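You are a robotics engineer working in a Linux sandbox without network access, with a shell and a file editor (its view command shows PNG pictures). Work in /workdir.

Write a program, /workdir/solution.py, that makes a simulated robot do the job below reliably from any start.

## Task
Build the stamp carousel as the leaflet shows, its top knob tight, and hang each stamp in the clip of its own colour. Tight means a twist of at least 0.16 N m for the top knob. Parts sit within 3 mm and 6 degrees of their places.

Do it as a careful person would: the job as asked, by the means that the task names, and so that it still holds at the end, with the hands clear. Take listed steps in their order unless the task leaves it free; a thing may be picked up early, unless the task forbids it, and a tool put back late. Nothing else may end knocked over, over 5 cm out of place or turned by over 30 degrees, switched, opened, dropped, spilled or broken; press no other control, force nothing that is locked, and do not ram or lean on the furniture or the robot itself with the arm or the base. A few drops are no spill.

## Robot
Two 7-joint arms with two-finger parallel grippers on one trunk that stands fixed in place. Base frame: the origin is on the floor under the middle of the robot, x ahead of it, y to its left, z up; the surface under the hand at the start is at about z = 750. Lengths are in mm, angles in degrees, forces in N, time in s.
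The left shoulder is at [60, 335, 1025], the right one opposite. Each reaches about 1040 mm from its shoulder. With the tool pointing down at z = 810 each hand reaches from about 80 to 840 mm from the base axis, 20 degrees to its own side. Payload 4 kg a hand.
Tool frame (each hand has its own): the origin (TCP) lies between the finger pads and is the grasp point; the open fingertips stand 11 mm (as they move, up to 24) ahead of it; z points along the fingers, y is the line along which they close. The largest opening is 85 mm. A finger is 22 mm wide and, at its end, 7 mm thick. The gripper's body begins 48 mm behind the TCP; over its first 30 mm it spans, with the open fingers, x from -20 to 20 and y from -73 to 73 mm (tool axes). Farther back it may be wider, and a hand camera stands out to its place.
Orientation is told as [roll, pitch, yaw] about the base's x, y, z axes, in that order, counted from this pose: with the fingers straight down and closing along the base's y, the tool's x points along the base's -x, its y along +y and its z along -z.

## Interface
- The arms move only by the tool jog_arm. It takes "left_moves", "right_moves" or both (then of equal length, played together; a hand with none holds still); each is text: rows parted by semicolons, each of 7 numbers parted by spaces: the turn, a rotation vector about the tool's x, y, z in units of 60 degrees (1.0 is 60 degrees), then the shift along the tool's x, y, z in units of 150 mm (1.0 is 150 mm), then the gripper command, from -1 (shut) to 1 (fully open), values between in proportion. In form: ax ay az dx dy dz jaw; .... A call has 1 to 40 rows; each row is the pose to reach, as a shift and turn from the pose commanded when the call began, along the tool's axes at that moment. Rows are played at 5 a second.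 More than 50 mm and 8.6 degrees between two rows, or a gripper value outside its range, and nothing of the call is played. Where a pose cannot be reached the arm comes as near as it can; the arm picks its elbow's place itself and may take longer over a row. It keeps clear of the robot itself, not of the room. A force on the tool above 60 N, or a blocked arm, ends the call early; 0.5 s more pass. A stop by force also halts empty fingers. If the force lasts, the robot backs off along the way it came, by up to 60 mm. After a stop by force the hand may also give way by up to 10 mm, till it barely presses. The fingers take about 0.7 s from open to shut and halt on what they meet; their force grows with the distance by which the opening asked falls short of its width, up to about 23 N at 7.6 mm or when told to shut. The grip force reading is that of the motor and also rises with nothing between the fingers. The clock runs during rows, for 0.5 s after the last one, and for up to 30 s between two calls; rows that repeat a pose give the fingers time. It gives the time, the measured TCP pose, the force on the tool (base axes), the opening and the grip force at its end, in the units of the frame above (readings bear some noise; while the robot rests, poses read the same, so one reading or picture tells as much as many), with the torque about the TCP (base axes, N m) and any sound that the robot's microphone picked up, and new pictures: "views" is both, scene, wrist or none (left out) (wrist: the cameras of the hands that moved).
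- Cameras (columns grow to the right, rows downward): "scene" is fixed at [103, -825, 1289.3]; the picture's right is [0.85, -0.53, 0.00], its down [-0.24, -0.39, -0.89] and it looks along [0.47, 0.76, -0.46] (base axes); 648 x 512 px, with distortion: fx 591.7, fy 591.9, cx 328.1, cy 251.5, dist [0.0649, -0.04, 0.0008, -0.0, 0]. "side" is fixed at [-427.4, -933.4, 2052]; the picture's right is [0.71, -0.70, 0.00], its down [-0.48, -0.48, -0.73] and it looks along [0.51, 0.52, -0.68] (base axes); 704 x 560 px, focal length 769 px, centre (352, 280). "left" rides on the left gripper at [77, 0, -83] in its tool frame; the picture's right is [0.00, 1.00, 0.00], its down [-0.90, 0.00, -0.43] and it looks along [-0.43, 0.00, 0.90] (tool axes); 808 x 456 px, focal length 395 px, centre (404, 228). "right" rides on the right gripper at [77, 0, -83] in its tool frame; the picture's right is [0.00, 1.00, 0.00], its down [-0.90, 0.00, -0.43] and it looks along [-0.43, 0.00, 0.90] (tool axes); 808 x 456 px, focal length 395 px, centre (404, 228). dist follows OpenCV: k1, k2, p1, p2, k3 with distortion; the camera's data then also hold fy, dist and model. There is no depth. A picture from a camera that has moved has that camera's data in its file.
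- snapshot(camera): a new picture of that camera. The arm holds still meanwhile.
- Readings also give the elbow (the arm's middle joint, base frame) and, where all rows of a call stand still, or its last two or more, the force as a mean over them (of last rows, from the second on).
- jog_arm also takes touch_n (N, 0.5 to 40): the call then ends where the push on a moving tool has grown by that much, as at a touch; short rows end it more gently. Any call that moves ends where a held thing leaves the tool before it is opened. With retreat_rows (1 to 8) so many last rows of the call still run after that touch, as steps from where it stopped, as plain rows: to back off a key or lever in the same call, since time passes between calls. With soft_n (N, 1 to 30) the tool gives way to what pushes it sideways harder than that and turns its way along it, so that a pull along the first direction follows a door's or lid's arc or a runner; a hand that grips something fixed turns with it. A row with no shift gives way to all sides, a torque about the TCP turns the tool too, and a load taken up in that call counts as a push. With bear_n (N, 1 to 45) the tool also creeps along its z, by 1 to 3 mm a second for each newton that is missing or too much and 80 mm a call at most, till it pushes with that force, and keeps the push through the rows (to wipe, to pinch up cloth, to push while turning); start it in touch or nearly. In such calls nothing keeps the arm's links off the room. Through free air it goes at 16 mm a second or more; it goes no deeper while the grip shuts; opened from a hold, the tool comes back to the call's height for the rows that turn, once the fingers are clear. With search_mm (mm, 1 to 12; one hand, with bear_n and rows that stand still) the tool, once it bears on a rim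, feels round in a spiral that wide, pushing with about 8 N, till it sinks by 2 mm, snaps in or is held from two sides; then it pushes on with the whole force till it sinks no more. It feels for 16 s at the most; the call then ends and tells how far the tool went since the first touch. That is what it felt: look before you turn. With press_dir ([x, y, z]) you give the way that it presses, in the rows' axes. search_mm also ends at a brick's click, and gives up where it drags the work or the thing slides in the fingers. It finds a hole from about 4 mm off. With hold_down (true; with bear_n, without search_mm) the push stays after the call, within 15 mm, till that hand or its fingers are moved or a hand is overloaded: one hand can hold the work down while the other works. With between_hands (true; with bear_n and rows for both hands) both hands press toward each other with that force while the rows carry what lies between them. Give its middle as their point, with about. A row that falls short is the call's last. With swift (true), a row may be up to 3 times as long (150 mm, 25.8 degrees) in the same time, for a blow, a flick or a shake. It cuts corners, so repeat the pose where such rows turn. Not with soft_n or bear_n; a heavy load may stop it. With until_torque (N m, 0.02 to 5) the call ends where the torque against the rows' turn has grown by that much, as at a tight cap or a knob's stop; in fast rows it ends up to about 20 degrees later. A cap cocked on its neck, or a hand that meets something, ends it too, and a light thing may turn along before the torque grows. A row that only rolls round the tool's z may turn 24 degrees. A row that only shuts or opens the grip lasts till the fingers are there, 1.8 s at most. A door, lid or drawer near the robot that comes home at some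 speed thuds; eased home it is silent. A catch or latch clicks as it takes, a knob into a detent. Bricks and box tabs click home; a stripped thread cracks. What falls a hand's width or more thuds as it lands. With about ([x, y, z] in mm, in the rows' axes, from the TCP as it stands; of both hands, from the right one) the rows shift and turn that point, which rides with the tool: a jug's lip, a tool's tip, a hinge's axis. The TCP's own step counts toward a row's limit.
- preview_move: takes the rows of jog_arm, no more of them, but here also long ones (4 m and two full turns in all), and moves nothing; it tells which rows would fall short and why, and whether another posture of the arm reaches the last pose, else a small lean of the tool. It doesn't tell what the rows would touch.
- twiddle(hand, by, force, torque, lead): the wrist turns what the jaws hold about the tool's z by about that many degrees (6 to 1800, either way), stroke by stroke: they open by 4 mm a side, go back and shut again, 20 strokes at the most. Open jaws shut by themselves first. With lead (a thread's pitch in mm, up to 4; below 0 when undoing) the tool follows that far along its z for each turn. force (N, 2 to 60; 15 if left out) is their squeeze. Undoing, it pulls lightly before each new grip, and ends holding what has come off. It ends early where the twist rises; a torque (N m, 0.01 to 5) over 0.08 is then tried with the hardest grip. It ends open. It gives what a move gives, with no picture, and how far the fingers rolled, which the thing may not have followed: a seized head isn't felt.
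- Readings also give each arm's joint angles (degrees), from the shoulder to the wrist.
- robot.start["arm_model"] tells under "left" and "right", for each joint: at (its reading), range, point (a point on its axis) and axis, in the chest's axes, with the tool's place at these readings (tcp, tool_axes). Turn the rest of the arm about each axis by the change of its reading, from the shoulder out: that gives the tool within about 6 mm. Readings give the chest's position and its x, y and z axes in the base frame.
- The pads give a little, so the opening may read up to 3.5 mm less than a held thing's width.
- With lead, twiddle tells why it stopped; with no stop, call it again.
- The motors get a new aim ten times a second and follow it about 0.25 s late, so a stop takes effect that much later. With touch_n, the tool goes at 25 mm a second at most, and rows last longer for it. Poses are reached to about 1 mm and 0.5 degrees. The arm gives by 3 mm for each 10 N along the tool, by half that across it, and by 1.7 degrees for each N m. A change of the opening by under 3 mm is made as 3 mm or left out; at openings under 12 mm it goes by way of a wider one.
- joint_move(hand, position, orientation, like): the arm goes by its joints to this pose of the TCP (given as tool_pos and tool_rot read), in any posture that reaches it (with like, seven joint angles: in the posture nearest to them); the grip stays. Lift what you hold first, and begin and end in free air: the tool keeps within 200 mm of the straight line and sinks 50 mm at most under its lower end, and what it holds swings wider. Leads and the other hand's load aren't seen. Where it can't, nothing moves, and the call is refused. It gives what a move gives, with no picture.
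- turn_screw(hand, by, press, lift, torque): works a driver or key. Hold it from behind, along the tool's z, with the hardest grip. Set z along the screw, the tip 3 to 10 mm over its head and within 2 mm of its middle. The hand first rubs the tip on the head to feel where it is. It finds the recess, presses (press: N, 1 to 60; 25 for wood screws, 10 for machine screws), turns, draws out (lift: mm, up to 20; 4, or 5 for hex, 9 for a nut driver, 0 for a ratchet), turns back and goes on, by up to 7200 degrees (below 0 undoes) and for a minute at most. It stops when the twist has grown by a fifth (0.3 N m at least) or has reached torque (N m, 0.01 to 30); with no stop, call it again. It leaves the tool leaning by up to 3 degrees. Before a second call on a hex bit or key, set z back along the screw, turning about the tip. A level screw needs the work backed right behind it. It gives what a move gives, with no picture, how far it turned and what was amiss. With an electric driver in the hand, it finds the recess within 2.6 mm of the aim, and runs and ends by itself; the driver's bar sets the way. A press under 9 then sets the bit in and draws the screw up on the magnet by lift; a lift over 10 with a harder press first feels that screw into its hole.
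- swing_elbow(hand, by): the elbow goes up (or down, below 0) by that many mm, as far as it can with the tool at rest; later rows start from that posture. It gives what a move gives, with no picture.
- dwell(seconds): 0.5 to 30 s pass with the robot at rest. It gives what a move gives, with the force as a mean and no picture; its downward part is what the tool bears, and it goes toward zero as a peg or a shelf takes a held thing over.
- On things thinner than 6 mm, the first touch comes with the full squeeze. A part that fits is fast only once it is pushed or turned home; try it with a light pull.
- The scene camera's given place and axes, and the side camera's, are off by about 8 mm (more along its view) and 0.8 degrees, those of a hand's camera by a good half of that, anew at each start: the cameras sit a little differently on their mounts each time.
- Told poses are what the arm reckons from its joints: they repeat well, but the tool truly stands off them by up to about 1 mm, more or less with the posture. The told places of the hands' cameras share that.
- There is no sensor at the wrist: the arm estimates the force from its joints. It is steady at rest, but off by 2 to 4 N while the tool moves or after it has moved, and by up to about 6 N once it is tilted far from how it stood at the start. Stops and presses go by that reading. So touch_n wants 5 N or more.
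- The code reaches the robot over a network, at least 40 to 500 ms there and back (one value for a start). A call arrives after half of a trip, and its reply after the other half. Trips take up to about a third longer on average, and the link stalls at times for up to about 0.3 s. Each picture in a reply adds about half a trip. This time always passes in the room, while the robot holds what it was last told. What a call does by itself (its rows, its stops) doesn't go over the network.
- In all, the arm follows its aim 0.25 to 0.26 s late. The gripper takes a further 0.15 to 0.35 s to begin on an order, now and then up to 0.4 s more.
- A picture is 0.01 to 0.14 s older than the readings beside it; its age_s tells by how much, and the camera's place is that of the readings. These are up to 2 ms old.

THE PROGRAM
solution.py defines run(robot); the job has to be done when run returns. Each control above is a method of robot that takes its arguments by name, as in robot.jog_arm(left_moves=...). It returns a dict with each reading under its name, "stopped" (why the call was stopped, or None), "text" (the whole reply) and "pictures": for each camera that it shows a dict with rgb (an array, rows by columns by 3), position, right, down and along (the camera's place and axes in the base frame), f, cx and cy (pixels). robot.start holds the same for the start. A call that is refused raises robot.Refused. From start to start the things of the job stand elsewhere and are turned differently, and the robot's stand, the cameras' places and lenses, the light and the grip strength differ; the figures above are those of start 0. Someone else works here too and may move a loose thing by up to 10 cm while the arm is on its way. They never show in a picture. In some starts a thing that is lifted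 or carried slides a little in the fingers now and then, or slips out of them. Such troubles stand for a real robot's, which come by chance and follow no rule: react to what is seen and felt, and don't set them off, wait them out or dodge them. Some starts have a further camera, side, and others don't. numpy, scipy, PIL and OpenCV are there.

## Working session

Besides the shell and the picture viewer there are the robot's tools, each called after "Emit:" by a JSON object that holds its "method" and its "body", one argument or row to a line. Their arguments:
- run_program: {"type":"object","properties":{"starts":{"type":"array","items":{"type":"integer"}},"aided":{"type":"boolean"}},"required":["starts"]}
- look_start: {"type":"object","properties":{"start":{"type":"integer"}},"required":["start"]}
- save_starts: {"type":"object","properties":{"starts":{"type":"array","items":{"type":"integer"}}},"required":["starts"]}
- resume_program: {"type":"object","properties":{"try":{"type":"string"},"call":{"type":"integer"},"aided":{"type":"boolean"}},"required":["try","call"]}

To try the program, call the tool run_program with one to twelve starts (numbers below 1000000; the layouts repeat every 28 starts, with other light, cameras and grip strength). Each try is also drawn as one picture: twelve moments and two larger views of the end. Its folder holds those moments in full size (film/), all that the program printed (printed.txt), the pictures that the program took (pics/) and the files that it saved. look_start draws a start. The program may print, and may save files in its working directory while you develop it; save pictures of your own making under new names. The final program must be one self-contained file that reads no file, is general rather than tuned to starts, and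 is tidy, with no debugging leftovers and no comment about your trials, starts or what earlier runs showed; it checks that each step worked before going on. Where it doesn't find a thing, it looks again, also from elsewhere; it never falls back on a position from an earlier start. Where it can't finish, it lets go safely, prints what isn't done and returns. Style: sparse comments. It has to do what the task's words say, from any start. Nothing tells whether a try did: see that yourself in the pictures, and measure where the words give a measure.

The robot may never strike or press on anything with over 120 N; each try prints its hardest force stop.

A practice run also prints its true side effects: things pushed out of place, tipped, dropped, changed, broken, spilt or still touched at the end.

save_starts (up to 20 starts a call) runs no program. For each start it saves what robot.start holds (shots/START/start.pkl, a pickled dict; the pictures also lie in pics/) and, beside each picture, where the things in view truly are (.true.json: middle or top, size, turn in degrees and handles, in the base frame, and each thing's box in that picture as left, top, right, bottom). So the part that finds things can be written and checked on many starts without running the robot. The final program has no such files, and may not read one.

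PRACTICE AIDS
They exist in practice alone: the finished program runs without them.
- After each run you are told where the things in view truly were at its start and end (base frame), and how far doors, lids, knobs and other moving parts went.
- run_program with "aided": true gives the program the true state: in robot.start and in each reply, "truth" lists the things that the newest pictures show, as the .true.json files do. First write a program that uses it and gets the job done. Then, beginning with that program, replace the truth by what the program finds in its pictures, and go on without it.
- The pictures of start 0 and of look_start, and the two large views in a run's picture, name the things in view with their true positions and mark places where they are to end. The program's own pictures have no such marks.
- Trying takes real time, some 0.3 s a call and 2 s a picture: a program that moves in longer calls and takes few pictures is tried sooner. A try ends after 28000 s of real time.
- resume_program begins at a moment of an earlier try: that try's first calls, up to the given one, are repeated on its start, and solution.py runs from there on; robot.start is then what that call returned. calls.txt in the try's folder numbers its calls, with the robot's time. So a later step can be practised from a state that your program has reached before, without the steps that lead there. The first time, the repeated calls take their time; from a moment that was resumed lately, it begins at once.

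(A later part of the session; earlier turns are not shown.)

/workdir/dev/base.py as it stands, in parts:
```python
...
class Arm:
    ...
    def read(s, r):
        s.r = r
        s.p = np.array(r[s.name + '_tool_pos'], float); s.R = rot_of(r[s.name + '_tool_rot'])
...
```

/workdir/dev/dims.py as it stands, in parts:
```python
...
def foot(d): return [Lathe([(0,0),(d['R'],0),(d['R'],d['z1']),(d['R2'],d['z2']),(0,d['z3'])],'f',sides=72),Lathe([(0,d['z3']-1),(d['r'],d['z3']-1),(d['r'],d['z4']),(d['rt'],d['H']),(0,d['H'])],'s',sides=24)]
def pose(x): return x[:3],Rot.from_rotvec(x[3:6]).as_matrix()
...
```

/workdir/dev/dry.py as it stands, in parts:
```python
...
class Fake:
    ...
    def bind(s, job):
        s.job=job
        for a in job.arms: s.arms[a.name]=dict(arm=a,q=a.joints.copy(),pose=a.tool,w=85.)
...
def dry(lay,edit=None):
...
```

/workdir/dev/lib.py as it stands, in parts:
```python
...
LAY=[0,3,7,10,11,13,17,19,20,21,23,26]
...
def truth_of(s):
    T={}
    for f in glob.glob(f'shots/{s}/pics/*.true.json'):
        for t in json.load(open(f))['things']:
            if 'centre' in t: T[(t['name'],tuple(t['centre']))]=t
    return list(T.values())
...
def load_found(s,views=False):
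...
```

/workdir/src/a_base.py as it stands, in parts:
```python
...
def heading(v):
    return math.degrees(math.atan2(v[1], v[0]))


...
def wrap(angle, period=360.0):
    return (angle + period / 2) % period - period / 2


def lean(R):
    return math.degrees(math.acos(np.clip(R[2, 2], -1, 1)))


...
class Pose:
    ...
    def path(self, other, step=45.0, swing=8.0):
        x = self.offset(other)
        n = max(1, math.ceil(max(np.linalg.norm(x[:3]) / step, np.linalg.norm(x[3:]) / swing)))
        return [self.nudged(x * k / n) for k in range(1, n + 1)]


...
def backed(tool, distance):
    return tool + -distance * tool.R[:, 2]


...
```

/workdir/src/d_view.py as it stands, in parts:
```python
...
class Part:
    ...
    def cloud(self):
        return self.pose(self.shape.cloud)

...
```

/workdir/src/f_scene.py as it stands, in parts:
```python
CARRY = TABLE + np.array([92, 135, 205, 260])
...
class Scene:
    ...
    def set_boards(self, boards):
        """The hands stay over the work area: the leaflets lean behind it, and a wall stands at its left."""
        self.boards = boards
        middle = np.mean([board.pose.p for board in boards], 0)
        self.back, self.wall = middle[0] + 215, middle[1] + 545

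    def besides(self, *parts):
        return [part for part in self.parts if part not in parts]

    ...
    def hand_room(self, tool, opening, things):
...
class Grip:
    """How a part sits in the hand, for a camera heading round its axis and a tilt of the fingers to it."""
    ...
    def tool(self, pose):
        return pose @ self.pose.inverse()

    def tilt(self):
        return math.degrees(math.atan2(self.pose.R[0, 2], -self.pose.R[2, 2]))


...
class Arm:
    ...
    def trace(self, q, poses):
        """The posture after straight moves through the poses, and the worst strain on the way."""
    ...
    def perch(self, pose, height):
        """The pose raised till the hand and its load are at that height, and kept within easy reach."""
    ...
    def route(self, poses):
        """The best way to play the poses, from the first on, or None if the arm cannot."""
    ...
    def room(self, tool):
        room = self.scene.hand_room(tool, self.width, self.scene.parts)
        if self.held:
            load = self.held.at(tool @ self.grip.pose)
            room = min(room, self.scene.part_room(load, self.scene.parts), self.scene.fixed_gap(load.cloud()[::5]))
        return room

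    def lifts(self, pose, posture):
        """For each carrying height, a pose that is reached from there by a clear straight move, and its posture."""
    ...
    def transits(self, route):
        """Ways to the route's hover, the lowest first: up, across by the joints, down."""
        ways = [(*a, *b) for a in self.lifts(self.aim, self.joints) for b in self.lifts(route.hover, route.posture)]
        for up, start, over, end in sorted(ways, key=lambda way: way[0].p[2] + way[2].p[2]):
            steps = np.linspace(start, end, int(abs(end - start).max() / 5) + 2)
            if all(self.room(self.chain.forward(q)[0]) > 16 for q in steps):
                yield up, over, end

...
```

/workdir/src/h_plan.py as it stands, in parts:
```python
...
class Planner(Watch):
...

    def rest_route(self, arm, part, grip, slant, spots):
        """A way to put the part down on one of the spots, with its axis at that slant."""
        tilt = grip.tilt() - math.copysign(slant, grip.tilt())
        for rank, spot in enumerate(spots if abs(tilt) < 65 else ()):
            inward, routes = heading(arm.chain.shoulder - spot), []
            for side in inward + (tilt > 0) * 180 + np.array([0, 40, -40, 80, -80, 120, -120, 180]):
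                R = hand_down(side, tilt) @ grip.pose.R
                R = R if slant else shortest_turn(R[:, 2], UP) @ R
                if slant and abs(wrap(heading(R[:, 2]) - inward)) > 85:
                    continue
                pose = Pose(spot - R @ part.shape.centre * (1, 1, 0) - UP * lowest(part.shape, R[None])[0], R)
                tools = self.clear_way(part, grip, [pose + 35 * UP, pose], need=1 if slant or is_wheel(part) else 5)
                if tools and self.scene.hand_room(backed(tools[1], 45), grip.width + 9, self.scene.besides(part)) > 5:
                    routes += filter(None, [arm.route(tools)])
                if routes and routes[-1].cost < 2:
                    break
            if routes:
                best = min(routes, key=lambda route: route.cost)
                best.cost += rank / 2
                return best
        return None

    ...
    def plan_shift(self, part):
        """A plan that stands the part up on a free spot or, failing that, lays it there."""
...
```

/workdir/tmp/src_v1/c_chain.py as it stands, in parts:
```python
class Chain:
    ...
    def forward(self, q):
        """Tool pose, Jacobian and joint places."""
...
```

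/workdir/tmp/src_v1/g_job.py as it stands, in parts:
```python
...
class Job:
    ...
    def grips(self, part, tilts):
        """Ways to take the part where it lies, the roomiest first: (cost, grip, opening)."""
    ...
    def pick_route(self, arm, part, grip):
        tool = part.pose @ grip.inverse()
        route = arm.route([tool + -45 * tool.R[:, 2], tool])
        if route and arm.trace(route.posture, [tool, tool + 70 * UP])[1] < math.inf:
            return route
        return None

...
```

View /workdir/tmp/scenes6.png

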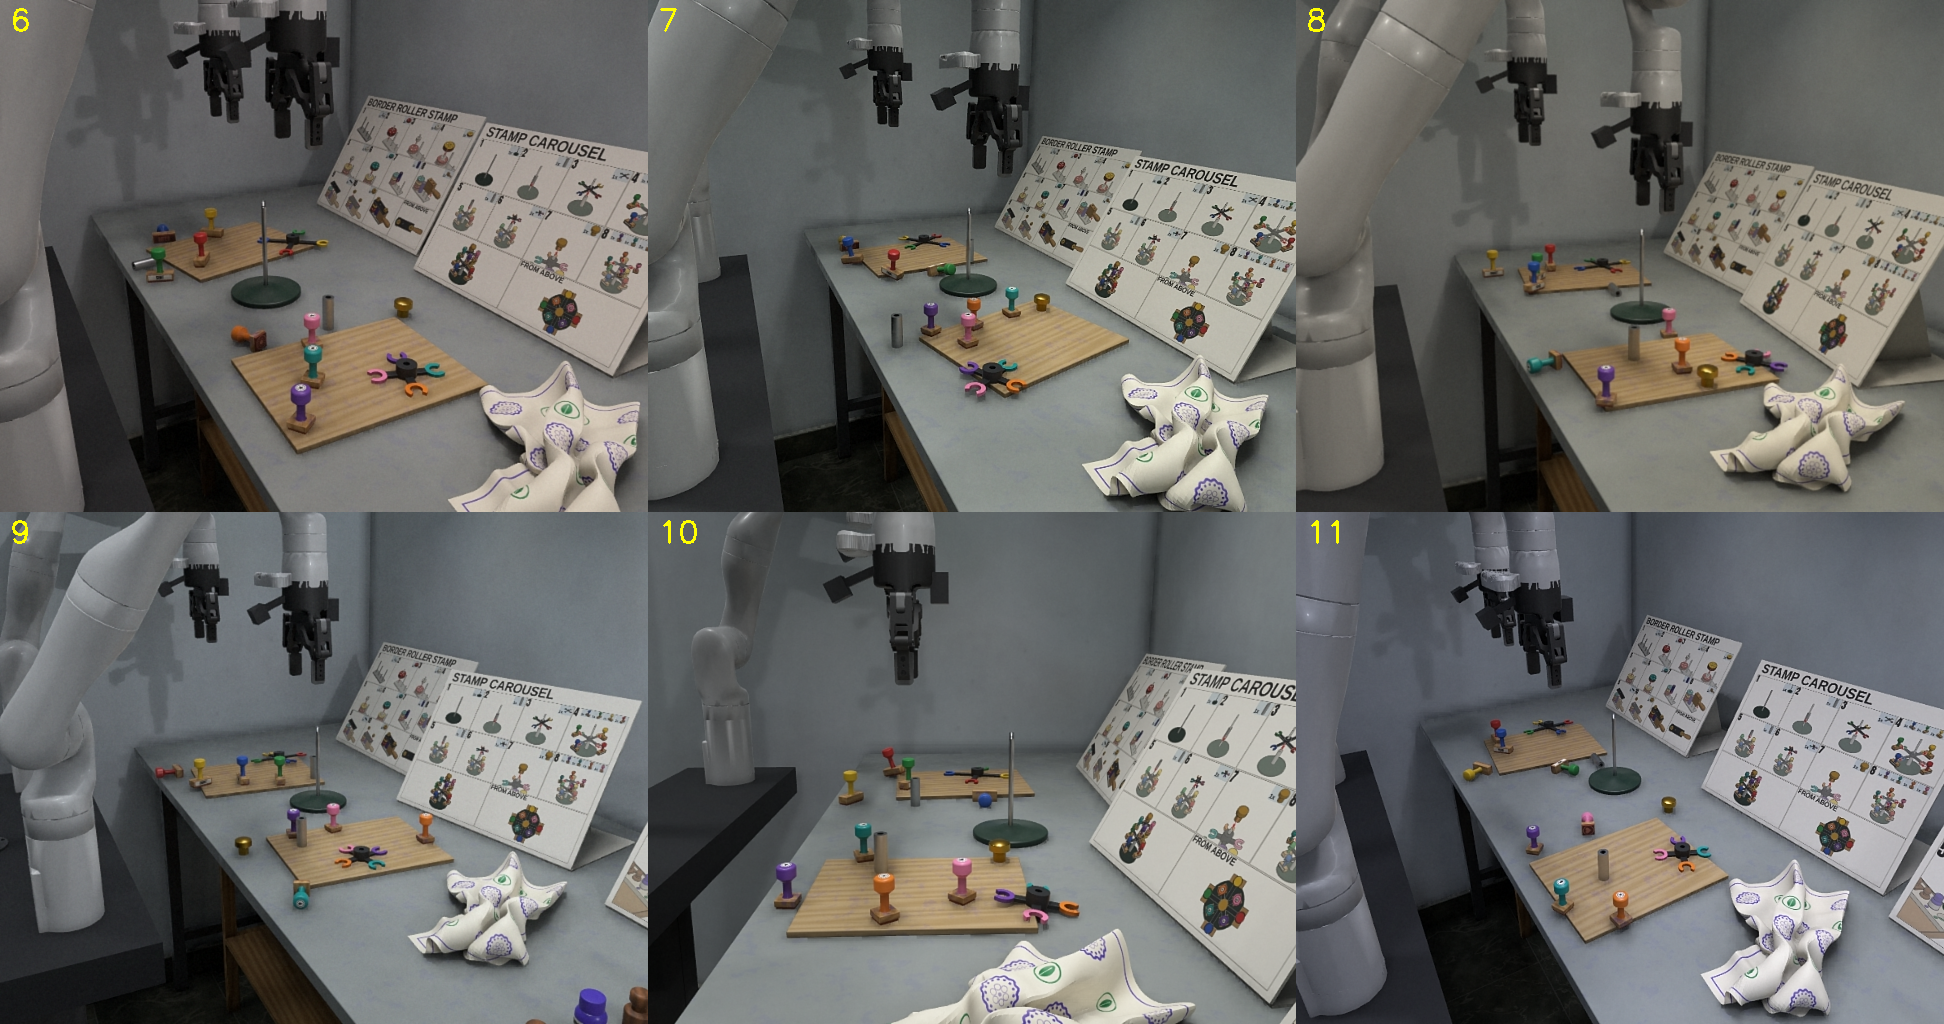

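```bash
cd /workdir && export OMP_NUM_THREADS=1 OPENBLAS_NUM_THREADS=1; cat > /tmp/a.py <<'E'
exec(open('/workdir/dev/lib.py').read())
for s in LAY:
    P,B=load_found(s)
    print(s,'foot',[p.pose.p[:2].round() for p in P if p.name=='foot'],'boards',[(b.pose.p[:2].round(),round(heading(b.pose.R[:,0]))) for b in B])
    for p in P:
        if lean(p.pose.R)>3: print('    ',p.name,p.pose.p.round(),'lean %.0f'%lean(p.pose.R),'head %.0f'%heading(p.pose.R[:,2]),'x',p.pose.R[:,0],'low %.1f'%p.cloud()[:,2].min())
E
python /tmp/a.py
```

```text
0 foot [array([591., -54.])] boards [(array([509., 240.]), 3), (array([ 504., -325.]), -4)]
     large wheel [657. 270. 757.] lean 5 head 6 x [-0.36 -0.93  0.04] low 750.2
     green stamp [365. 174. 763.] lean 92 head 147 x [-0.54 -0.83 -0.13] low 748.6
     pink stamp [ 611. -205.  763.] lean 92 head 79 x [-0.98  0.18 -0.01] low 750.4
     knob [ 567. -176.  779.] lean 180 head 129 x [ 0.99 -0.16 -0.  ] low 750.0
3 foot [array([461.,  21.])] boards [(array([443., 257.]), 0), (array([ 449., -266.]), -1)]
     large wheel [587. 324. 756.] lean 6 head -0 x [ 0.99 -0.11 -0.1 ] low 749.1
     blue stamp [553. 141. 760.] lean 87 head -103 x [ 0.98 -0.22  0.01] low 749.7
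     teal stamp [ 317. -138.  763.] lean 92 head 107 x [-0.96 -0.28  0.01] low 750.2
7 foot [array([567.,  30.])] boards [(array([ 551., -233.]), 14), (array([536., 263.]), 4)]
     red stamp [438. 142. 755.] lean 14 head -85 x [-0.53  0.82  0.22] low 749.2
     yellow stamp [397. 373. 759.] lean 87 head 99 x [-0.99 -0.16  0.  ] low 749.0
     green stamp [532. 135. 758.] lean 75 head -70 x [ 0.94  0.34 -0.01] low 749.1
     blue stamp [381. 270. 753.] lean 11 head -175 x [ 0.83 -0.54  0.15] low 749.3
10 foot [array([636., -82.])] boards [(array([ 504., -301.]), 0), (array([561., 242.]), 5)]
     small wheel [ 644. -347.  757.] lean 8 head 1 x [-0.16 -0.99  0.02] low 749.3
     red stamp [416. 318. 756.] lean 17 head -175 x [ 0.83 -0.5   0.24] low 749.6
     blue stamp [605. 129. 760.] lean 88 head -92 x [ 1.   -0.03 -0.  ] low 749.3
11 foot [array([624., -41.])] boards [(array([557., 213.]), -7), (array([ 487., -330.]), 2)]
     large wheel [615. 318. 757.] lean 6 head 86 x [ 0.99  0.14 -0.02] low 749.9
     yellow stamp [390. 167. 761.] lean 88 head -150 x [ 0.49 -0.87  0.  ] low 750.0
     green stamp [538.  86. 761.] lean 88 head -64 x [0.9  0.45 0.  ] low 750.6
     pink stamp [ 479. -199.  763.] lean 92 head 67 x [-0.92  0.4  -0.  ] low 750.9
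13 foot [array([428.,  20.])] boards [(array([384., 262.]), 3), (array([ 424., -260.]), -1)]
     large wheel [514. 363. 757.] lean 6 head 2 x [ 0.99 -0.1  -0.11] low 748.9
     red stamp [277. 388. 760.] lean 88 head 82 x [-0.99  0.15 -0.01] low 748.8
     green stamp [347. 138. 759.] lean 87 head -73 x [0.96 0.29 0.  ] low 749.1
17 foot [array([ 496., -139.])] boards [(array([ 458., -367.]), 1), (array([445., 188.]), 1)]
     green stamp [361.  67. 764.] lean 93 head -44 x [0.69 0.71 0.17] low 748.7
     blue stamp [504.  66. 753.] lean 11 head -89 x [0.58 0.8  0.15] low 748.8
     teal stamp [ 403. -240.  762.] lean 92 head 92 x [-1.   -0.03  0.01] low 749.6
19 foot [array([490.,  48.])] boards [(array([403., 299.]), -8), (array([ 423., -272.]), 2)]
     red stamp [345. 182. 759.] lean 88 head -64 x [0.9  0.43 0.  ] low 748.8
     green stamp [254. 368. 759.] lean 87 head 142 x [-0.62 -0.79  0.  ] low 749.2
20 foot [array([525.,  -8.])] boards [(array([ 501., -262.]), -11), (array([454., 271.]), -13)]
     red stamp [509. 137. 765.] lean 93 head -148 x [ 0.52 -0.83 -0.18] low 749.4
     yellow stamp [308. 176. 761.] lean 88 head -145 x [ 0.57 -0.82 -0.01] low 750.2
     orange stamp [ 335. -288.  762.] lean 91 head 173 x [-0.13 -0.99 -0.  ] low 749.8
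     teal stamp [ 355. -187.  763.] lean 92 head 173 x [-0.12 -0.99  0.  ] low 749.7
     purple stamp [ 369. -354.  763.] lean 92 head -109 x [ 0.95 -0.32 -0.01] low 749.6
21 foot [array([ 429., -123.])] boards [(array([390., 166.]), -1), (array([ 416., -348.]), 2)]
     large wheel [449. 283. 756.] lean 5 head 90 x [ 0.9  -0.44  0.04] low 749.7
     yellow stamp [463.  37. 760.] lean 88 head -70 x [ 0.94  0.34 -0.01] low 749.4
     blue stamp [294. 289. 754.] lean 11 head 90 x [ 0.51 -0.85  0.16] low 749.5
23 foot [array([604.,  44.])] boards [(array([491., 256.]), 2), (array([ 489., -257.]), -2)]
     large wheel [638. 324. 756.] lean 6 head 3 x [-0.59 -0.8   0.06] low 749.7
     yellow stamp [499. 375. 754.] lean 12 head 93 x [ 0.32 -0.93  0.2 ] low 749.4
     purple stamp [ 656. -138.  763.] lean 92 head 74 x [-0.96  0.27 -0.01] low 750.1
     knob [ 413. -145.  758.] lean 68 head 85 x [-0.99  0.06  0.09] low 749.7
26 foot [array([546.,  31.])] boards [(array([453., 281.]), -2), (array([ 531., -229.]), 0)]
     large wheel [608. 315. 755.] lean 5 head -1 x [-0.97  0.23  0.08] low 749.0
     blue stamp [313. 194. 756.] lean 18 head 178 x [ 0.9 -0.3  0.3] low 748.7
```

```bash
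cd /workdir && export OMP_NUM_THREADS=1 OPENBLAS_NUM_THREADS=1; cat > /tmp/a.py <<'E'
__name__='x'
exec(open('/workdir/dev/dry.py').read())
def mk(lay):
    rb=Fake(lay); job=Job(rb); rb.bind(job); P,B=load_found(lay)
    job.scene.set_boards(B); job.foot.pose=[p for p in P if p.name=='foot'][0].pose; job.scene.parts=[job.foot]
    for p in P:
        if p.name!='foot': job.parts[p.name].pose=p.pose; job.scene.parts.append(job.parts[p.name])
    job.site=job.foot.pose.p
    return job
for lay,name in (21,'blue stamp'),(23,'yellow stamp'):
    job=mk(lay); p=job.parts[name]; pl=job.plan_shift(p); r=pl[1]; a=r.arm
    print(lay,r.hover.p,r.hover.R[:,0],r.hover.R[:,2],r.posture,job.scene.wall, a.room(r.hover))
    for h in CARRY:
        pe=a.perch(r.hover,h); print(pe.p,a.trace(r.posture,[pe]),[round(a.room(s),1) for s in r.hover.path(pe,20)])
for lay,name in (7,'yellow stamp'),(7,'green stamp'),(17,'green stamp'),(19,'red stamp'),(19,'green stamp'),(0,'pink stamp'),(0,'green stamp'):
    job=mk(lay); p=job.parts[name]
    G=job.grips(p,SLANTED); print(lay,name,len(G))
    for c,g in G[:12]:
        t=g.tool(p.pose); print('   c%.1f tilt %.0f lean %.0f cam %.0f'%(c,g.tilt(),lean(-t.R),heading(t.R[:,0])),[(lambda r:r and round(r.cost,1))(job.pick_route(a,p,g)) for a in job.arms],[(lambda r:r and round(r.cost,1))(a.route([backed(t,45),t])) for a in job.arms], t.p, round(job.scene.hand_room(t,g.width,[]),1))
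E
python /tmp/a.py
```

```text
21 [294.24 310.04 865.75] [-1.   -0.01  0.  ] [-0.   -0.19 -0.98] [  -4.63   10.14    5.56  138.79  -20.6    34.85 -152.99] 453.95336791246484 30
[294.24 310.04 869.47] (array([  -4.46,    9.48,    5.72,  138.44,  -20.03,   35.78, -153.66]), np.float64(4.952554824925248)) [30]
[294.24 310.04 912.47] (array([  -3.03,    2.77,    6.76,  133.9 ,  -15.25,   46.28, -159.82]), np.float64(4.952554824925248)) [30, 30, 30]
[294.24 310.04 982.47] (array([  -2.5 ,   -4.91,    6.45,  125.  ,  -11.46,   62.1 , -165.98]), np.float64(4.952554824925248)) [30, 30, 30, 30, 30, 30]
[ 294.24  310.04 1037.47] (array([  -2.3 ,   -8.5 ,    6.09,  116.96,  -10.21,   73.38, -169.06]), np.float64(5.1381912233159035)) [30, 30, 30, 30, 30, 30, 30, 30, 30]
23 [497.49 398.83 865.71] [-1.   -0.06  0.  ] [ 0.01 -0.21 -0.98] [ -16.68   32.01    0.94  100.68  -15.78   51.51 -155.9 ] 544.4418207573262 24.456068370349726
[497.49 398.83 870.03] (array([ -16.63,   31.6 ,    1.01,  100.41,  -15.67,   52.17, -156.1 ]), np.float64(0.05051816894836465)) [np.float64(24.5)]
[497.49 398.83 913.03] (array([ -16.23,   27.9 ,    1.58,   97.23,  -14.67,   58.89, -158.  ]), np.float64(0.07921964308258456)) [np.float64(24.5), np.float64(24.5), np.float64(24.5)]
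[497.49 398.83 983.03] (array([ -15.83,   23.2 ,    2.16,   90.37,  -13.43,   70.14, -160.88]), np.float64(0.10786168988999581)) [np.float64(24.5), np.float64(24.5), np.float64(24.5), np.float64(24.5), np.float64(24.5), np.float64(24.5)]
[ 497.49  398.83 1038.03] (array([ -15.65,   20.77,    2.43,   83.49,  -12.85,   79.24, -162.97]), np.float64(1.3005931258872572)) [np.float64(24.5), np.float64(24.5), np.float64(24.5), np.float64(24.5), np.float64(24.5), np.float64(24.5), np.float64(24.5), np.float64(24.5), np.float64(24.5)]
7 yellow stamp 0
7 green stamp 0
17 green stamp 3
   c13.3 tilt -58 lean 35 cam 136 [np.float64(4.4), np.float64(0.1)] [np.float64(4.4), np.float64(0.1)] [402.    27.74 778.96] 3.0
   c17.0 tilt -45 lean 48 cam 136 [None, np.float64(0.1)] [None, np.float64(0.1)] [404.74  25.11 777.07] 2.9
   c18.1 tilt -34 lean 59 cam 136 [None, np.float64(0.1)] [None, np.float64(0.1)] [406.78  23.17 774.83] 3.1
19 red stamp 4
   c12.2 tilt -45 lean 43 cam 116 [np.float64(0.9), np.float64(0.1)] [np.float64(0.9), np.float64(0.1)] [370.89 128.04 778.04] 2.9
   c12.2 tilt 45 lean 43 cam -64 [np.float64(0.0), np.float64(0.1)] [np.float64(0.0), np.float64(0.1)] [370.89 128.04 778.04] 2.9
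   c12.5 tilt -58 lean 30 cam 116 [np.float64(0.9), np.float64(0.1)] [np.float64(0.9), np.float64(0.1)] [369.2  131.58 779.51] 3.1
   c12.5 tilt 58 lean 30 cam -64 [np.float64(0.0), np.float64(0.1)] [np.float64(0.0), np.float64(0.1)] [369.2  131.58 779.51] 3.1
19 green stamp 0
0 pink stamp 0
0 green stamp 5
   c13.2 tilt 45 lean 47 cam 147 [None, None] [None, None] [313.88 207.34 777.15] 2.7
   c13.2 tilt -45 lean 47 cam -33 [None, None] [None, None] [313.88 207.34 777.15] 2.7
   c13.3 tilt -58 lean 34 cam -33 [None, None] [None, None] [317.09 205.25 778.96] 2.9
   c13.3 tilt 58 lean 34 cam 147 [None, None] [None, None] [317.09 205.25 778.96] 2.9
   c13.6 tilt -34 lean 58 cam -33 [None, None] [None, None] [311.48 208.9  774.97] 3.0
```

```bash
cd /workdir && export OMP_NUM_THREADS=1 OPENBLAS_NUM_THREADS=1; cat >> dev/dry.py <<'E'
def mk(lay):
    rb=Fake(lay); job=Job(rb); rb.bind(job); P,B=load_found(lay)
    job.scene.set_boards(B); job.foot.pose=[p for p in P if p.name=='foot'][0].pose; job.scene.parts=[job.foot]
    for p in P:
        if p.name!='foot': job.parts[p.name].pose=p.pose; job.scene.parts.append(job.parts[p.name])
    job.site=job.foot.pose.p
    return job
E
cat > /tmp/a.py <<'E'
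__name__='x'
exec(open('/workdir/dev/dry.py').read())
for lay,name in (7,'yellow stamp'),(7,'green stamp'),(19,'green stamp'),(0,'pink stamp'):
    job=mk(lay); p=job.parts[name]
    for tilt in (45,-45,58):
      for sp in (0,180):
        g=Grip(p,p.shape.bands[0],heading(p.pose.R[2])+sp,tilt); t=g.tool(p.pose)
        if lean(-t.R)<62: print(lay,name,tilt,sp,'lean %.0f'%lean(-t.R),'ground %.1f'%job.scene.hand_room(t,g.width,[]),'self %.1f'%job.scene.hand_room(t,g.width,[p]),[round(job.scene.hand_room(backed(t,b),g.width+6,job.scene.besides(p)),1) for b in (0,12,24,45)],'head z',p.pose(g.waist)[2].round(1))
_t=Arm.travel
def tr(s,route):
    try: return _t(s,route)
    except Mishap:
        print('FAIL',s.name,s.held and s.held.name,s.aim.p,s.joints,'->',route.hover.p,route.hover.R[:,0],route.hover.R[:,2],route.posture)
        A=list(s.lifts(s.aim,s.joints));B=list(s.lifts(route.hover,route.posture)); print(len(A),len(B))
        for a in A[-1:]:
            for b in B[-1:]:
                print([round(s.room(s.chain.forward(q)[0])) for q in np.linspace(a[1],b[1],20)]); print(np.array([s.chain.forward(q)[0].p for q in np.linspace(a[1],b[1],6)]).round())
        raise SystemExit
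Arm.travel=tr
for l in 21,23:
    try: dry(l)
    except SystemExit: pass
E
python /tmp/a.py
```

```text
7 yellow stamp 45 180 lean 42 ground -136.4 self -136.4 [np.float64(-136.4), np.float64(-144.4), np.float64(-152.4), np.float64(-166.4)] head z 761.6
7 yellow stamp -45 0 lean 42 ground -136.4 self -136.4 [np.float64(-136.4), np.float64(-144.4), np.float64(-152.4), np.float64(-166.4)] head z 761.6
7 yellow stamp 58 180 lean 29 ground -78.6 self -78.6 [np.float64(-78.6), np.float64(-84.4), np.float64(-90.2), np.float64(-100.4)] head z 761.6
7 green stamp 45 180 lean 30 ground 13.1 self 0.1 [np.float64(-34.6), np.float64(-30.7), np.float64(-22.1), np.float64(-23.0)] head z 771.3
7 green stamp -45 0 lean 30 ground 13.1 self 0.1 [np.float64(-34.6), np.float64(-30.7), np.float64(-22.1), np.float64(-23.0)] head z 771.3
7 green stamp 58 180 lean 17 ground 13.2 self 0.1 [np.float64(-25.0), np.float64(-25.0), np.float64(-21.3), np.float64(-7.0)] head z 771.3
19 green stamp 45 180 lean 42 ground -44.6 self -44.6 [np.float64(-44.6), np.float64(-49.6), np.float64(-54.6), np.float64(-63.3)] head z 761.8
19 green stamp -45 0 lean 42 ground -44.6 self -44.6 [np.float64(-44.6), np.float64(-49.6), np.float64(-54.6), np.float64(-63.3)] head z 761.8
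19 green stamp 58 180 lean 29 ground -8.6 self -8.6 [np.float64(-8.6), np.float64(-12.2), np.float64(-15.8), np.float64(-22.2)] head z 761.8
0 pink stamp 45 180 lean 47 ground 3.2 self 0.1 [np.float64(-5.2), np.float64(-5.1), np.float64(-6.5), np.float64(-17.4)] head z 761.7
0 pink stamp -45 0 lean 47 ground 3.2 self 0.1 [np.float64(-5.8), np.float64(-5.8), np.float64(-6.5), np.float64(-17.4)] head z 761.7
0 pink stamp 58 180 lean 34 ground 3.4 self 0.1 [np.float64(-5.2), np.float64(-5.1), np.float64(-5.1), np.float64(-1.2)] head z 761.7
FAIL left None [ 430.77  251.42 1050.  ] [-16.94  13.27 -36.    93.45   7.99  75.89 159.73] -> [294.24 310.04 865.75] [ 0.86  0.5  -0.1 ] [-0.   -0.19 -0.98] [ -4.65  10.14   5.57 138.8  -20.6   34.84  -2.96]
4 4
[30, 30, 30, 30, 30, 30, 30, 30, 30, 30, 30, 30, 30, 30, 30, 30, 30, 30, 27, 16]
[[ 431.  251. 1050.]
 [ 403.  271. 1045.]
 [ 374.  288. 1043.]
 [ 346.  300. 1041.]
 [ 319.  308. 1039.]
 [ 294.  310. 1038.]]
FAIL left None [ 429.6   251.55 1050.  ] [-17.01  13.06 -36.    93.62   7.87  75.87 159.79] -> [497.49 398.83 865.71] [ 0.95  0.31 -0.06] [ 0.01 -0.21 -0.98] [-16.68  32.02   0.94 100.66 -15.79  51.52   9.1 ]
4 4
[30, 30, 30, 30, 30, 30, 30, 30, 30, 30, 30, 30, 30, 30, 30, 30, 30, 30, 30, 15]
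[[ 430.  252. 1050.]
 [ 444.  277. 1046.]
 [ 459.  304. 1043.]
 [ 473.  333. 1041.]
 [ 486.  365. 1039.]
 [ 497.  399. 1038.]]
```

```bash
cd /workdir && head -50 all_truth.txt | cut -c1-170; cat > /tmp/a.py <<'E'
exec(open('/workdir/dev/lib.py').read())
for s in range(28):
    T=truth_of(s)
    print(s,[(t['name'][:14],np.round(t['centre'][:2]).astype(int).tolist(),t.get('turn')) for t in T if not any(k in t['name'] for k in('hand','sleeve','clip','knob','foot'))])
E
python /tmp/a.py | cut -c1-330
```

```text
START 0 ['scene', 'right', 'left', 'side'] [479.3, 254.9, 1074.1] [431.8, -158.9, 1092.8] [-0.1, -0.1, -0.1] [0.0, -0.1, 0.0] [ 103.  -825.  1289.3]
    blue handled stamp [513.0, 262.0, 788.0] [47.0, 25.0, 60.0] 92.0 0 [758.0, 818.0] 
    carousel foot [591.0, -53.0, 834.0] [120.0, 120.0, 168.0] -104.0 0 [750.0, 917.0] 
    green handled stamp [339.0, 191.0, 763.0] [47.0, 25.0, 60.0] 57.0 92 [747.0, 780.0] 
    large clip wheel [656.0, 271.0, 765.0] [148.0, 148.0, 17.0] -111.0 5 [748.0, 783.0] 
    large stamp board [508.0, 241.0, 754.0] [210.0, 270.0, 8.0] -87.0 0 [750.0, 758.0] 
    orange handled stamp [383.0, -220.0, 783.0] [25.0, 25.0, 51.0] 172.0 0 [758.0, 809.0] 
    pink handled stamp [615.0, -180.0, 762.0] [25.0, 25.0, 51.0] 169.0 92 [749.0, 775.0] 
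    purple handled stamp [431.0, -196.0, 775.0] [25.0, 25.0, 51.0] -89.0 0 [750.0, 801.0] 
    red handled stamp [403.0, 318.0, 788.0] [47.0, 25.0, 60.0] -106.0 0 [758.0, 818.0] 
    small clip wheel [487.0, -371.0, 766.0] [100.0, 100.0, 17.0] -22.0 0 [758.0, 775.0] 
    small stamp board [503.0, -324.0, 754.0] [210.0, 270.0, 8.0] -94.0 0 [750.0, 758.0] 
    spindle sleeve [358.0, 211.0, 776.0] [18.0, 18.0, 52.0] -99.0 0 [750.0, 802.0] 
    spindle sleeve [602.0, -256.0, 784.0] [18.0, 18.0, 52.0] 86.0 0 [758.0, 810.0] 
    teal handled stamp [393.0, -339.0, 783.0] [25.0, 25.0, 51.0] 130.0 0 [758.0, 809.0] 
    top knob [566.0, -176.0, 765.0] [30.0, 30.0, 29.0] -19.0 180 [750.0, 779.0] 
    yellow handled stamp [466.0, 284.0, 788.0] [47.0, 25.0, 60.0] -93.0 0 [758.0, 818.0] 
START 1 ['scene', 'right', 'left', 'side'] [480.7, 253.8, 1030.9] [444.8, -113.8, 1058.6] [0.0, 0.0, 0.0] [0.1, 0.0, 0.0] [ 380.9 -875.9 1279. ]
    blue handled stamp [466.0, 253.0, 788.0] [47.0, 25.0, 60.0] -90.0 0 [758.0, 818.0] 
    carousel foot [509.0, 22.0, 834.0] [120.0, 120.0, 168.0] 120.0 0 [750.0, 917.0] 
    green handled stamp [392.0, 215.0, 788.0] [47.0, 25.0, 60.0] -68.0 0 [758.0, 818.0] 
    large clip wheel [616.0, 359.0, 766.0] [148.0, 148.0, 17.0] 162.0 0 [758.0, 775.0] 
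    large stamp board [504.0, 300.0, 754.0] [210.0, 270.0, 8.0] -88.0 0 [750.0, 758.0] 
    orange handled stamp [379.0, -356.0, 783.0] [25.0, 25.0, 51.0] -78.0 0 [758.0, 809.0] 
    pink handled stamp [496.0, -140.0, 775.0] [25.0, 25.0, 51.0] 92.0 0 [750.0, 801.0] 
    purple handled stamp [397.0, -106.0, 762.0] [25.0, 25.0, 51.0] 97.0 92 [749.0, 775.0] 
    red handled stamp [374.0, 341.0, 788.0] [47.0, 25.0, 60.0] 144.0 0 [758.0, 818.0] 
    small clip wheel [632.0, -266.0, 766.0] [100.0, 100.0, 17.0] -7.0 0 [758.0, 775.0] 
    small stamp board [503.0, -258.0, 754.0] [210.0, 270.0, 8.0] -90.0 0 [750.0, 758.0] 
    spindle sleeve [453.0, 158.0, 776.0] [18.0, 18.0, 52.0] 19.0 0 [750.0, 802.0] 
    spindle sleeve [455.0, -178.0, 784.0] [18.0, 18.0, 52.0] -83.0 0 [758.0, 810.0] 
    teal handled stamp [388.0, -277.0, 783.0] [25.0, 25.0, 51.0] 112.0 0 [758.0, 809.0] 
    top knob [518.0, -325.0, 772.0] [30.0, 30.0, 29.0] 127.0 0 [758.0, 787.0] 
    yellow handled stamp [462.0, 343.0, 788.0] [47.0, 25.0, 60.0] -94.0 0 [758.0, 818.0] 
START 2 ['scene', 'right', 'left', 'side'] [441.9, 125.5, 1094.4] [406.7, -213.9, 1096.5] [0.1, -0.1, 0.0] [0.0, 0.1, 0.1] [ -167.5 -1182.2  1422.4]
    blue handled stamp [441.0, 230.0, 788.0] [47.0, 25.0, 60.0] 83.0 0 [758.0, 818.0] 
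    carousel foot [418.0, -6.0, 834.0] [120.0, 120.0, 168.0] -81.0 0 [750.0, 917.0] 
    green handled stamp [317.0, 140.0, 784.0] [47.0, 25.0, 60.0] -100.0 13 [749.0, 819.0] 
    large clip wheel [549.0, 360.0, 765.0] [148.0, 148.0, 17.0] -165.0 5 [749.0, 781.0] 
    large stamp board [409.0, 276.0, 754.0] [210.0, 270.0, 8.0] -83.0 0 [750.0, 758.0] 
    orange handled stamp [475.0, -120.0, 762.0] [25.0, 25.0, 51.0] 89.0 92 [749.0, 775.0] 
    pink handled stamp [293.0, -369.0, 783.0] [25.0, 25.0, 51.0] -123.0 0 [758.0, 809.0] 
    purple handled stamp [389.0, -268.0, 783.0] [25.0, 25.0, 51.0] -36.0 0 [758.0, 809.0] 
    red handled stamp [327.0, 248.0, 788.0] [47.0, 25.0, 60.0] 28.0 0 [758.0, 818.0] 
    small clip wheel [506.0, -328.0, 766.0] [100.0, 100.0, 17.0] -73.0 0 [758.0, 775.0] 
    small stamp board [405.0, -265.0, 754.0] [210.0, 270.0, 8.0] -90.0 0 [750.0, 758.0] 
    spindle sleeve [349.0, 320.0, 784.0] [18.0, 18.0, 52.0] -3.0 0 [758.0, 810.0] 
    spindle sleeve [433.0, -144.0, 776.0] [18.0, 18.0, 52.0] -137.0 0 [750.0, 802.0] 
    teal handled stamp [300.0, -289.0, 783.0] [25.0, 25.0, 51.0] -32.0 0 [758.0, 809.0] 
    top knob [267.0, -148.0, 764.0] [30.0, 30.0, 29.0] 142.0 0 [750.0, 779.0] 
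0 [('large stamp bo', [508, 241], None), ('small stamp bo', [503, -324], None)]
1 [('large stamp bo', [504, 300], None), ('small stamp bo', [503, -258], None)]
2 [('small stamp bo', [405, -265], None), ('large stamp bo', [409, 276], None)]
3 [('large stamp bo', [443, 256], None), ('small stamp bo', [450, -267], None)]
4 [('small stamp bo', [458, -331], None), ('large stamp bo', [476, 232], None)]
5 [('small stamp bo', [373, -352], None), ('leaflet', [773, -376], None)]
6 [('large stamp bo', [474, 239], None), ('small stamp bo', [450, -282], None)]
7 [('small stamp bo', [551, -232], None), ('large stamp bo', [536, 263], None)]
8 [('small stamp bo', [518, -218], None), ('large stamp bo', [558, 339], None)]
9 [('small stamp bo', [534, -334], None), ('large stamp bo', [518, 134], None)]
10 [('small stamp bo', [505, -301], None), ('large stamp bo', [562, 242], None)]
11 [('large stamp bo', [555, 214], None), ('small stamp bo', [487, -330], None)]
12 [('small stamp bo', [522, -261], None), ('large stamp bo', [572, 275], None)]
13 [('small stamp bo', [424, -260], None), ('leaflet', [778, -266], None)]
14 [('small stamp bo', [509, -345], None), ('large stamp bo', [512, 149], None)]
15 [('small stamp bo', [481, -313], None), ('large stamp bo', [423, 210], None)]
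16 [('small stamp bo', [506, -244], None), ('large stamp bo', [509, 291], None)]
17 [('small stamp bo', [458, -367], None), ('napkin', [541, -638], None)]
18 [('small stamp bo', [441, -300], None), ('large stamp bo', [426, 233], None)]
19 [('small stamp bo', [424, -271], None), ('large stamp bo', [403, 299], None)]
20 [('large stamp bo', [455, 271], None), ('small stamp bo', [501, -262], None)]
21 [('large stamp bo', [392, 166], None), ('small stamp bo', [417, -349], None)]
22 [('small stamp bo', [451, -330], None), ('large stamp bo', [458, 222], None)]
23 [('small stamp bo', [488, -257], None), ('large stamp bo', [490, 256], None)]
24 [('large stamp bo', [567, 180], None), ('small stamp bo', [555, -365], None)]
25 [('small stamp bo', [533, -364], None), ('large stamp bo', [535, 187], None)]
26 [('small stamp bo', [530, -228], None), ('large stamp bo', [453, 282], None)]
27 [('large stamp bo', [532, 271], None), ('small stamp bo', [523, -243], None)]
```

```bash
cd /workdir && export OMP_NUM_THREADS=1 OPENBLAS_NUM_THREADS=1; python - <<'E'
import re
def sub(f,a,b):
    s=open(f).read(); assert s.count(a)==1,(f,a,s.count(a)); open(f,'w').write(s.replace(a,b))
sub('src/f_scene.py','''            if all(self.room(self.chain.forward(q)[0]) > 16 for q in steps):
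''','''            need = 16 if min(up.p[2], over.p[2]) < CARRY[-1] else 0
            if all(self.room(self.chain.forward(q)[0]) > need for q in steps):
''')
sub('src/h_plan.py','''                if slant and abs(wrap(heading(R[:, 2]) - inward)) > 85:
                    continue
''','')
sub('src/h_plan.py','''                if tools and self.scene.hand_room(backed(tools[1], 45), grip.width + 9, self.scene.besides(part)) > 5:
                    routes += filter(None, [arm.route(tools)])
''','''                if tools and self.scene.hand_room(backed(tools[1], 45), grip.width + 9, self.scene.besides(part)) > 5:
                    route = arm.route(tools)
                    if route and (not slant or self.can_raise(part, pose)):
                        routes.append(route)
''')
sub('src/h_plan.py','''    def rest_route(self,''','''    def can_raise(self, part, pose):
        """Whether the part, once laid there, can easily be taken aslant to be stood up."""
        before, part.pose = part.pose, pose
        routes = (self.pick_route(arm, part, grip) for _, grip in self.grips(part, (-45, 45))[:2] for arm in self.arms)
        able = any(route and route.cost < 4 for route in routes)
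        part.pose = before
        return able

    def rest_route(self,''')
E
(python dev/dry.py 7 17 19 0 3 10 > tmp/d1.txt 2>&1 &  python dev/dry.py 21 23 11 13 20 26 > tmp/d2.txt 2>&1; wait); cat tmp/d1.txt tmp/d2.txt
```

```text
7 17s calls 291 [567.  30.] [475.   0.] [] | grees/l L75 t-90 c0, footf/l t0 c0, firss/r t0 c0, largw/l t0 c0, blues/l L11 t0 c5, red s/l L14 t0 c0, yells/l L87 t-90 c0, yells/l L90 t-58 c0, yells/l t0 c0, grees/l L90 t-58 c0, grees/l t0 c0, secos/r t0 c0, smalw/r t0 c0, knobk/r t0 c0, purps/r t0 c0, pinks/r t0 c0, orans/r t0 c0, teals/r t0 c0
17 17s calls 271 [ 496. -139.] [415. -45.] [] | grees/r L93 t-58 c0, footf/r t0 c0, firss/r t0 c0, largw/l t0 c0, grees/r t0 c0, red s/l t0 c0, yells/l t0 c0, blues/l L11 t0 c0, secos/r t0 c0, smalw/r t0 c0, knobk/r t0 c0, purps/r t0 c3, pinks/r t0 c3, orans/r t0 c2, teals/r L92 t-90 c0, teals/r L90 t58 c0, teals/r t0 c0
19 12s calls 260 [490.  48.] [490.  48.] [] | red s/l L88 t45 c0, firss/l t0 c0, largw/l t0 c0, red s/l t0 c0, yells/l t0 c0, blues/l t0 c0, grees/l L87 t-125 c1, grees/l L90 t-58 c0, grees/l t0 c0, secos/l t0 c0, smalw/r t0 c0, knobk/r t0 c0, orans/r t0 c3, teals/r t0 c0, pinks/r t0 c0, purps/r t0 c0
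0 22s calls 302 [591. -54.] [475.  -0.] [] | footf/r t0 c0, firss/r t0 c0, largw/l L5 t0 c0, red s/l t0 c0, blues/l t0 c0, yells/l t0 c0, grees/r L92 t90 c1, grees/r L90 t58 c0, grees/r t0 c0, secos/r t0 c0, smalw/r t0 c0, knobk/r L180 t-125 c0, knobk/r L90 t58 c0, knobk/r t0 c0, orans/r t0 c0, purps/r t0 c0, teals/r t0 c0, pinks/r L92 t58 c0, pinks/r t0 c0
3 14s calls 258 [461.  21.] [461.  21.] [] | blues/l L87 t-90 c0, firss/r t0 c0, largw/l L6 t0 c0, red s/l t0 c3, grees/l t0 c0, yells/l t0 c0, blues/l L90 t58 c0, blues/l t0 c0, secos/r t0 c0, smalw/r t0 c0, knobk/r t0 c6, orans/r t0 c0, pinks/r t0 c0, purps/r t0 c0, teals/r L92 t58 c0, teals/r t0 c0
10 14s calls 241 [636. -82.] [445. -30.] [] | footf/r t0 c0, firss/l t0 c0, largw/l t0 c0, yells/r t0 c0, grees/l t0 c0, red s/l L17 t0 c7, blues/l L88 t58 c0, blues/l t0 c0, secos/l t0 c0, smalw/r L8 t0 c0, knobk/r t0 c0, purps/r t0 c2, teals/r t0 c0, orans/r t0 c0, pinks/r t0 c0
21 14s calls 233 [ 429. -123.] [ 429. -123.] [] | yells/r L88 t-45 c0, firss/l t0 c0, largw/l L5 t0 c0, yells/r t0 c0, grees/l t0 c0, red s/r t0 c0, blues/l L11 t0 c7, secos/l t0 c0, smalw/r t0 c0, knobk/l t0 c3, teals/r t0 c0, purps/r t0 c0, orans/r t0 c0, pinks/r t0 c2
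23 18s calls 285 [604.  44.] [445.  30.] [] | footf/l t0 c0, firss/l t0 c0, largw/l L6 t0 c0, red s/l t0 c0, blues/l t0 c0, grees/l t0 c0, yells/l L12 t0 c0, secos/l t0 c0, smalw/r t0 c0, knobk/r L68 t-65 c0, knobk/r L90 t58 c0, knobk/r t0 c0, teals/r t0 c0, orans/r t0 c0, pinks/r t0 c0, purps/r L92 t90 c0, purps/r L90 t58 c0, purps/r t0 c0
11 19s calls 301 [624. -41.] [475.  -0.] [] | grees/l L88 t-90 c0, grees/l L90 t-45 c0, footf/r t0 c0, firss/r t0 c0, largw/l L6 t0 c0, grees/l t0 c0, red s/l t0 c0, blues/l t0 c0, yells/l L88 t45 c1, yells/l t0 c0, secos/r t0 c0, smalw/r t0 c0, knobk/r t0 c0, purps/r t0 c0, teals/r t0 c1, orans/r t0 c0, pinks/r L92 t90 c0, pinks/r L90 t58 c0, pinks/r t0 c0
13 14s calls 282 [428.  20.] [428.  20.] [] | grees/r L87 t-90 c0, firss/r t0 c0, largw/l L6 t0 c0, blues/l t0 c0, yells/l t0 c0, red s/r L88 t135 c3, red s/l L90 t45 c0, red s/l t0 c0, grees/l L90 t45 c0, grees/l t0 c0, secos/r t0 c0, smalw/r t0 c0, knobk/l t0 c1, pinks/r t0 c0, teals/r t0 c0, purps/r t0 c0, orans/r t0 c6
20 17s calls 311 [525.  -8.] [525.  -8.] [] | red s/l L93 t-45 c1, firss/r t0 c2, largw/l t0 c0, red s/l t0 c0, grees/l t0 c0, blues/l t0 c0, yells/r L88 t58 c1, yells/l t0 c0, secos/r t0 c2, smalw/r t0 c0, knobk/r t0 c0, pinks/r t0 c0, orans/r L91 t-115 c0, orans/r L90 t-58 c0, orans/r t0 c0, teals/l L92 t58 c3, teals/l t0 c0, purps/r L92 t45 c0, purps/r t0 c0
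26 12s calls 226 [546.  31.] [460.  30.] [] | footf/l t0 c0, firss/l t0 c0, largw/l t0 c0, red s/l t0 c2, grees/l t0 c2, yells/l t0 c0, blues/r L18 t0 c1, secos/l t0 c0, smalw/r t0 c0, knobk/r t0 c0, orans/r t0 c0, purps/r t0 c0, teals/l t0 c0, pinks/r t0 c0
```

```bash
cd /workdir && ls runs/019_start24 runs/019_start24/film | head -40; head -c 1500 runs/019_start24/printed.txt; tail -5 runs/019_start24/calls.txt | cut -c1-250; du -sh runs; df -h . | tail -1
```

```text
runs/019_start24:
calls.txt
film
film.png
fits0.png
log.txt
pics
printed.txt
solution.py

runs/019_start24/film:
00_0s.png
01_8s.png
02_18s.png
03_30s.png
04_37s.png
05_45s.png
06_53s.png
07_60s.png
08_65s.png
09_103s.png
10_109s.png
11_113s.png
37 108.0 s snapshot
38 109.1 s jog_arm
39 111.3 s jog_arm
40 112.7 s jog_arm
41 112.8 s snapshot
522M	runs
/dev/vda        252G  2.1G   80G   3% /
```

```bash
cd /workdir && ls runs/019_start24/pics | head -20; cat runs/019_start24/pics/$(ls runs/019_start24/pics | grep json | tail -1); grep snapshot runs/019_start24/calls.txt | head -5; cat runs/019_start24/printed.txt | head
```

```text
000_left.json
000_left.png
000_right.json
000_right.png
000_scene.json
000_scene.png
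000_side.json
000_side.png
004_left.json
004_left.png
006_left.json
006_left.png
009_left.json
009_left.png
011_left.json
011_left.png
014_left.json
014_left.png
017_left.json
017_left.png
{"position": [463.7, -23.4, 1050.5], "right": [0.0029, 1.0, -0.0014], "down": [0.9019, -0.002, 0.4321], "along": [0.4321, -0.0024, -0.9019], "f": 394.8, "cx": 404.0, "cy": 228.0, "age_s": 0.102}3 10.0 s snapshot
5 12.2 s snapshot
7 17.9 s snapshot
9 19.8 s snapshot
11 25.3 s snapshot
```

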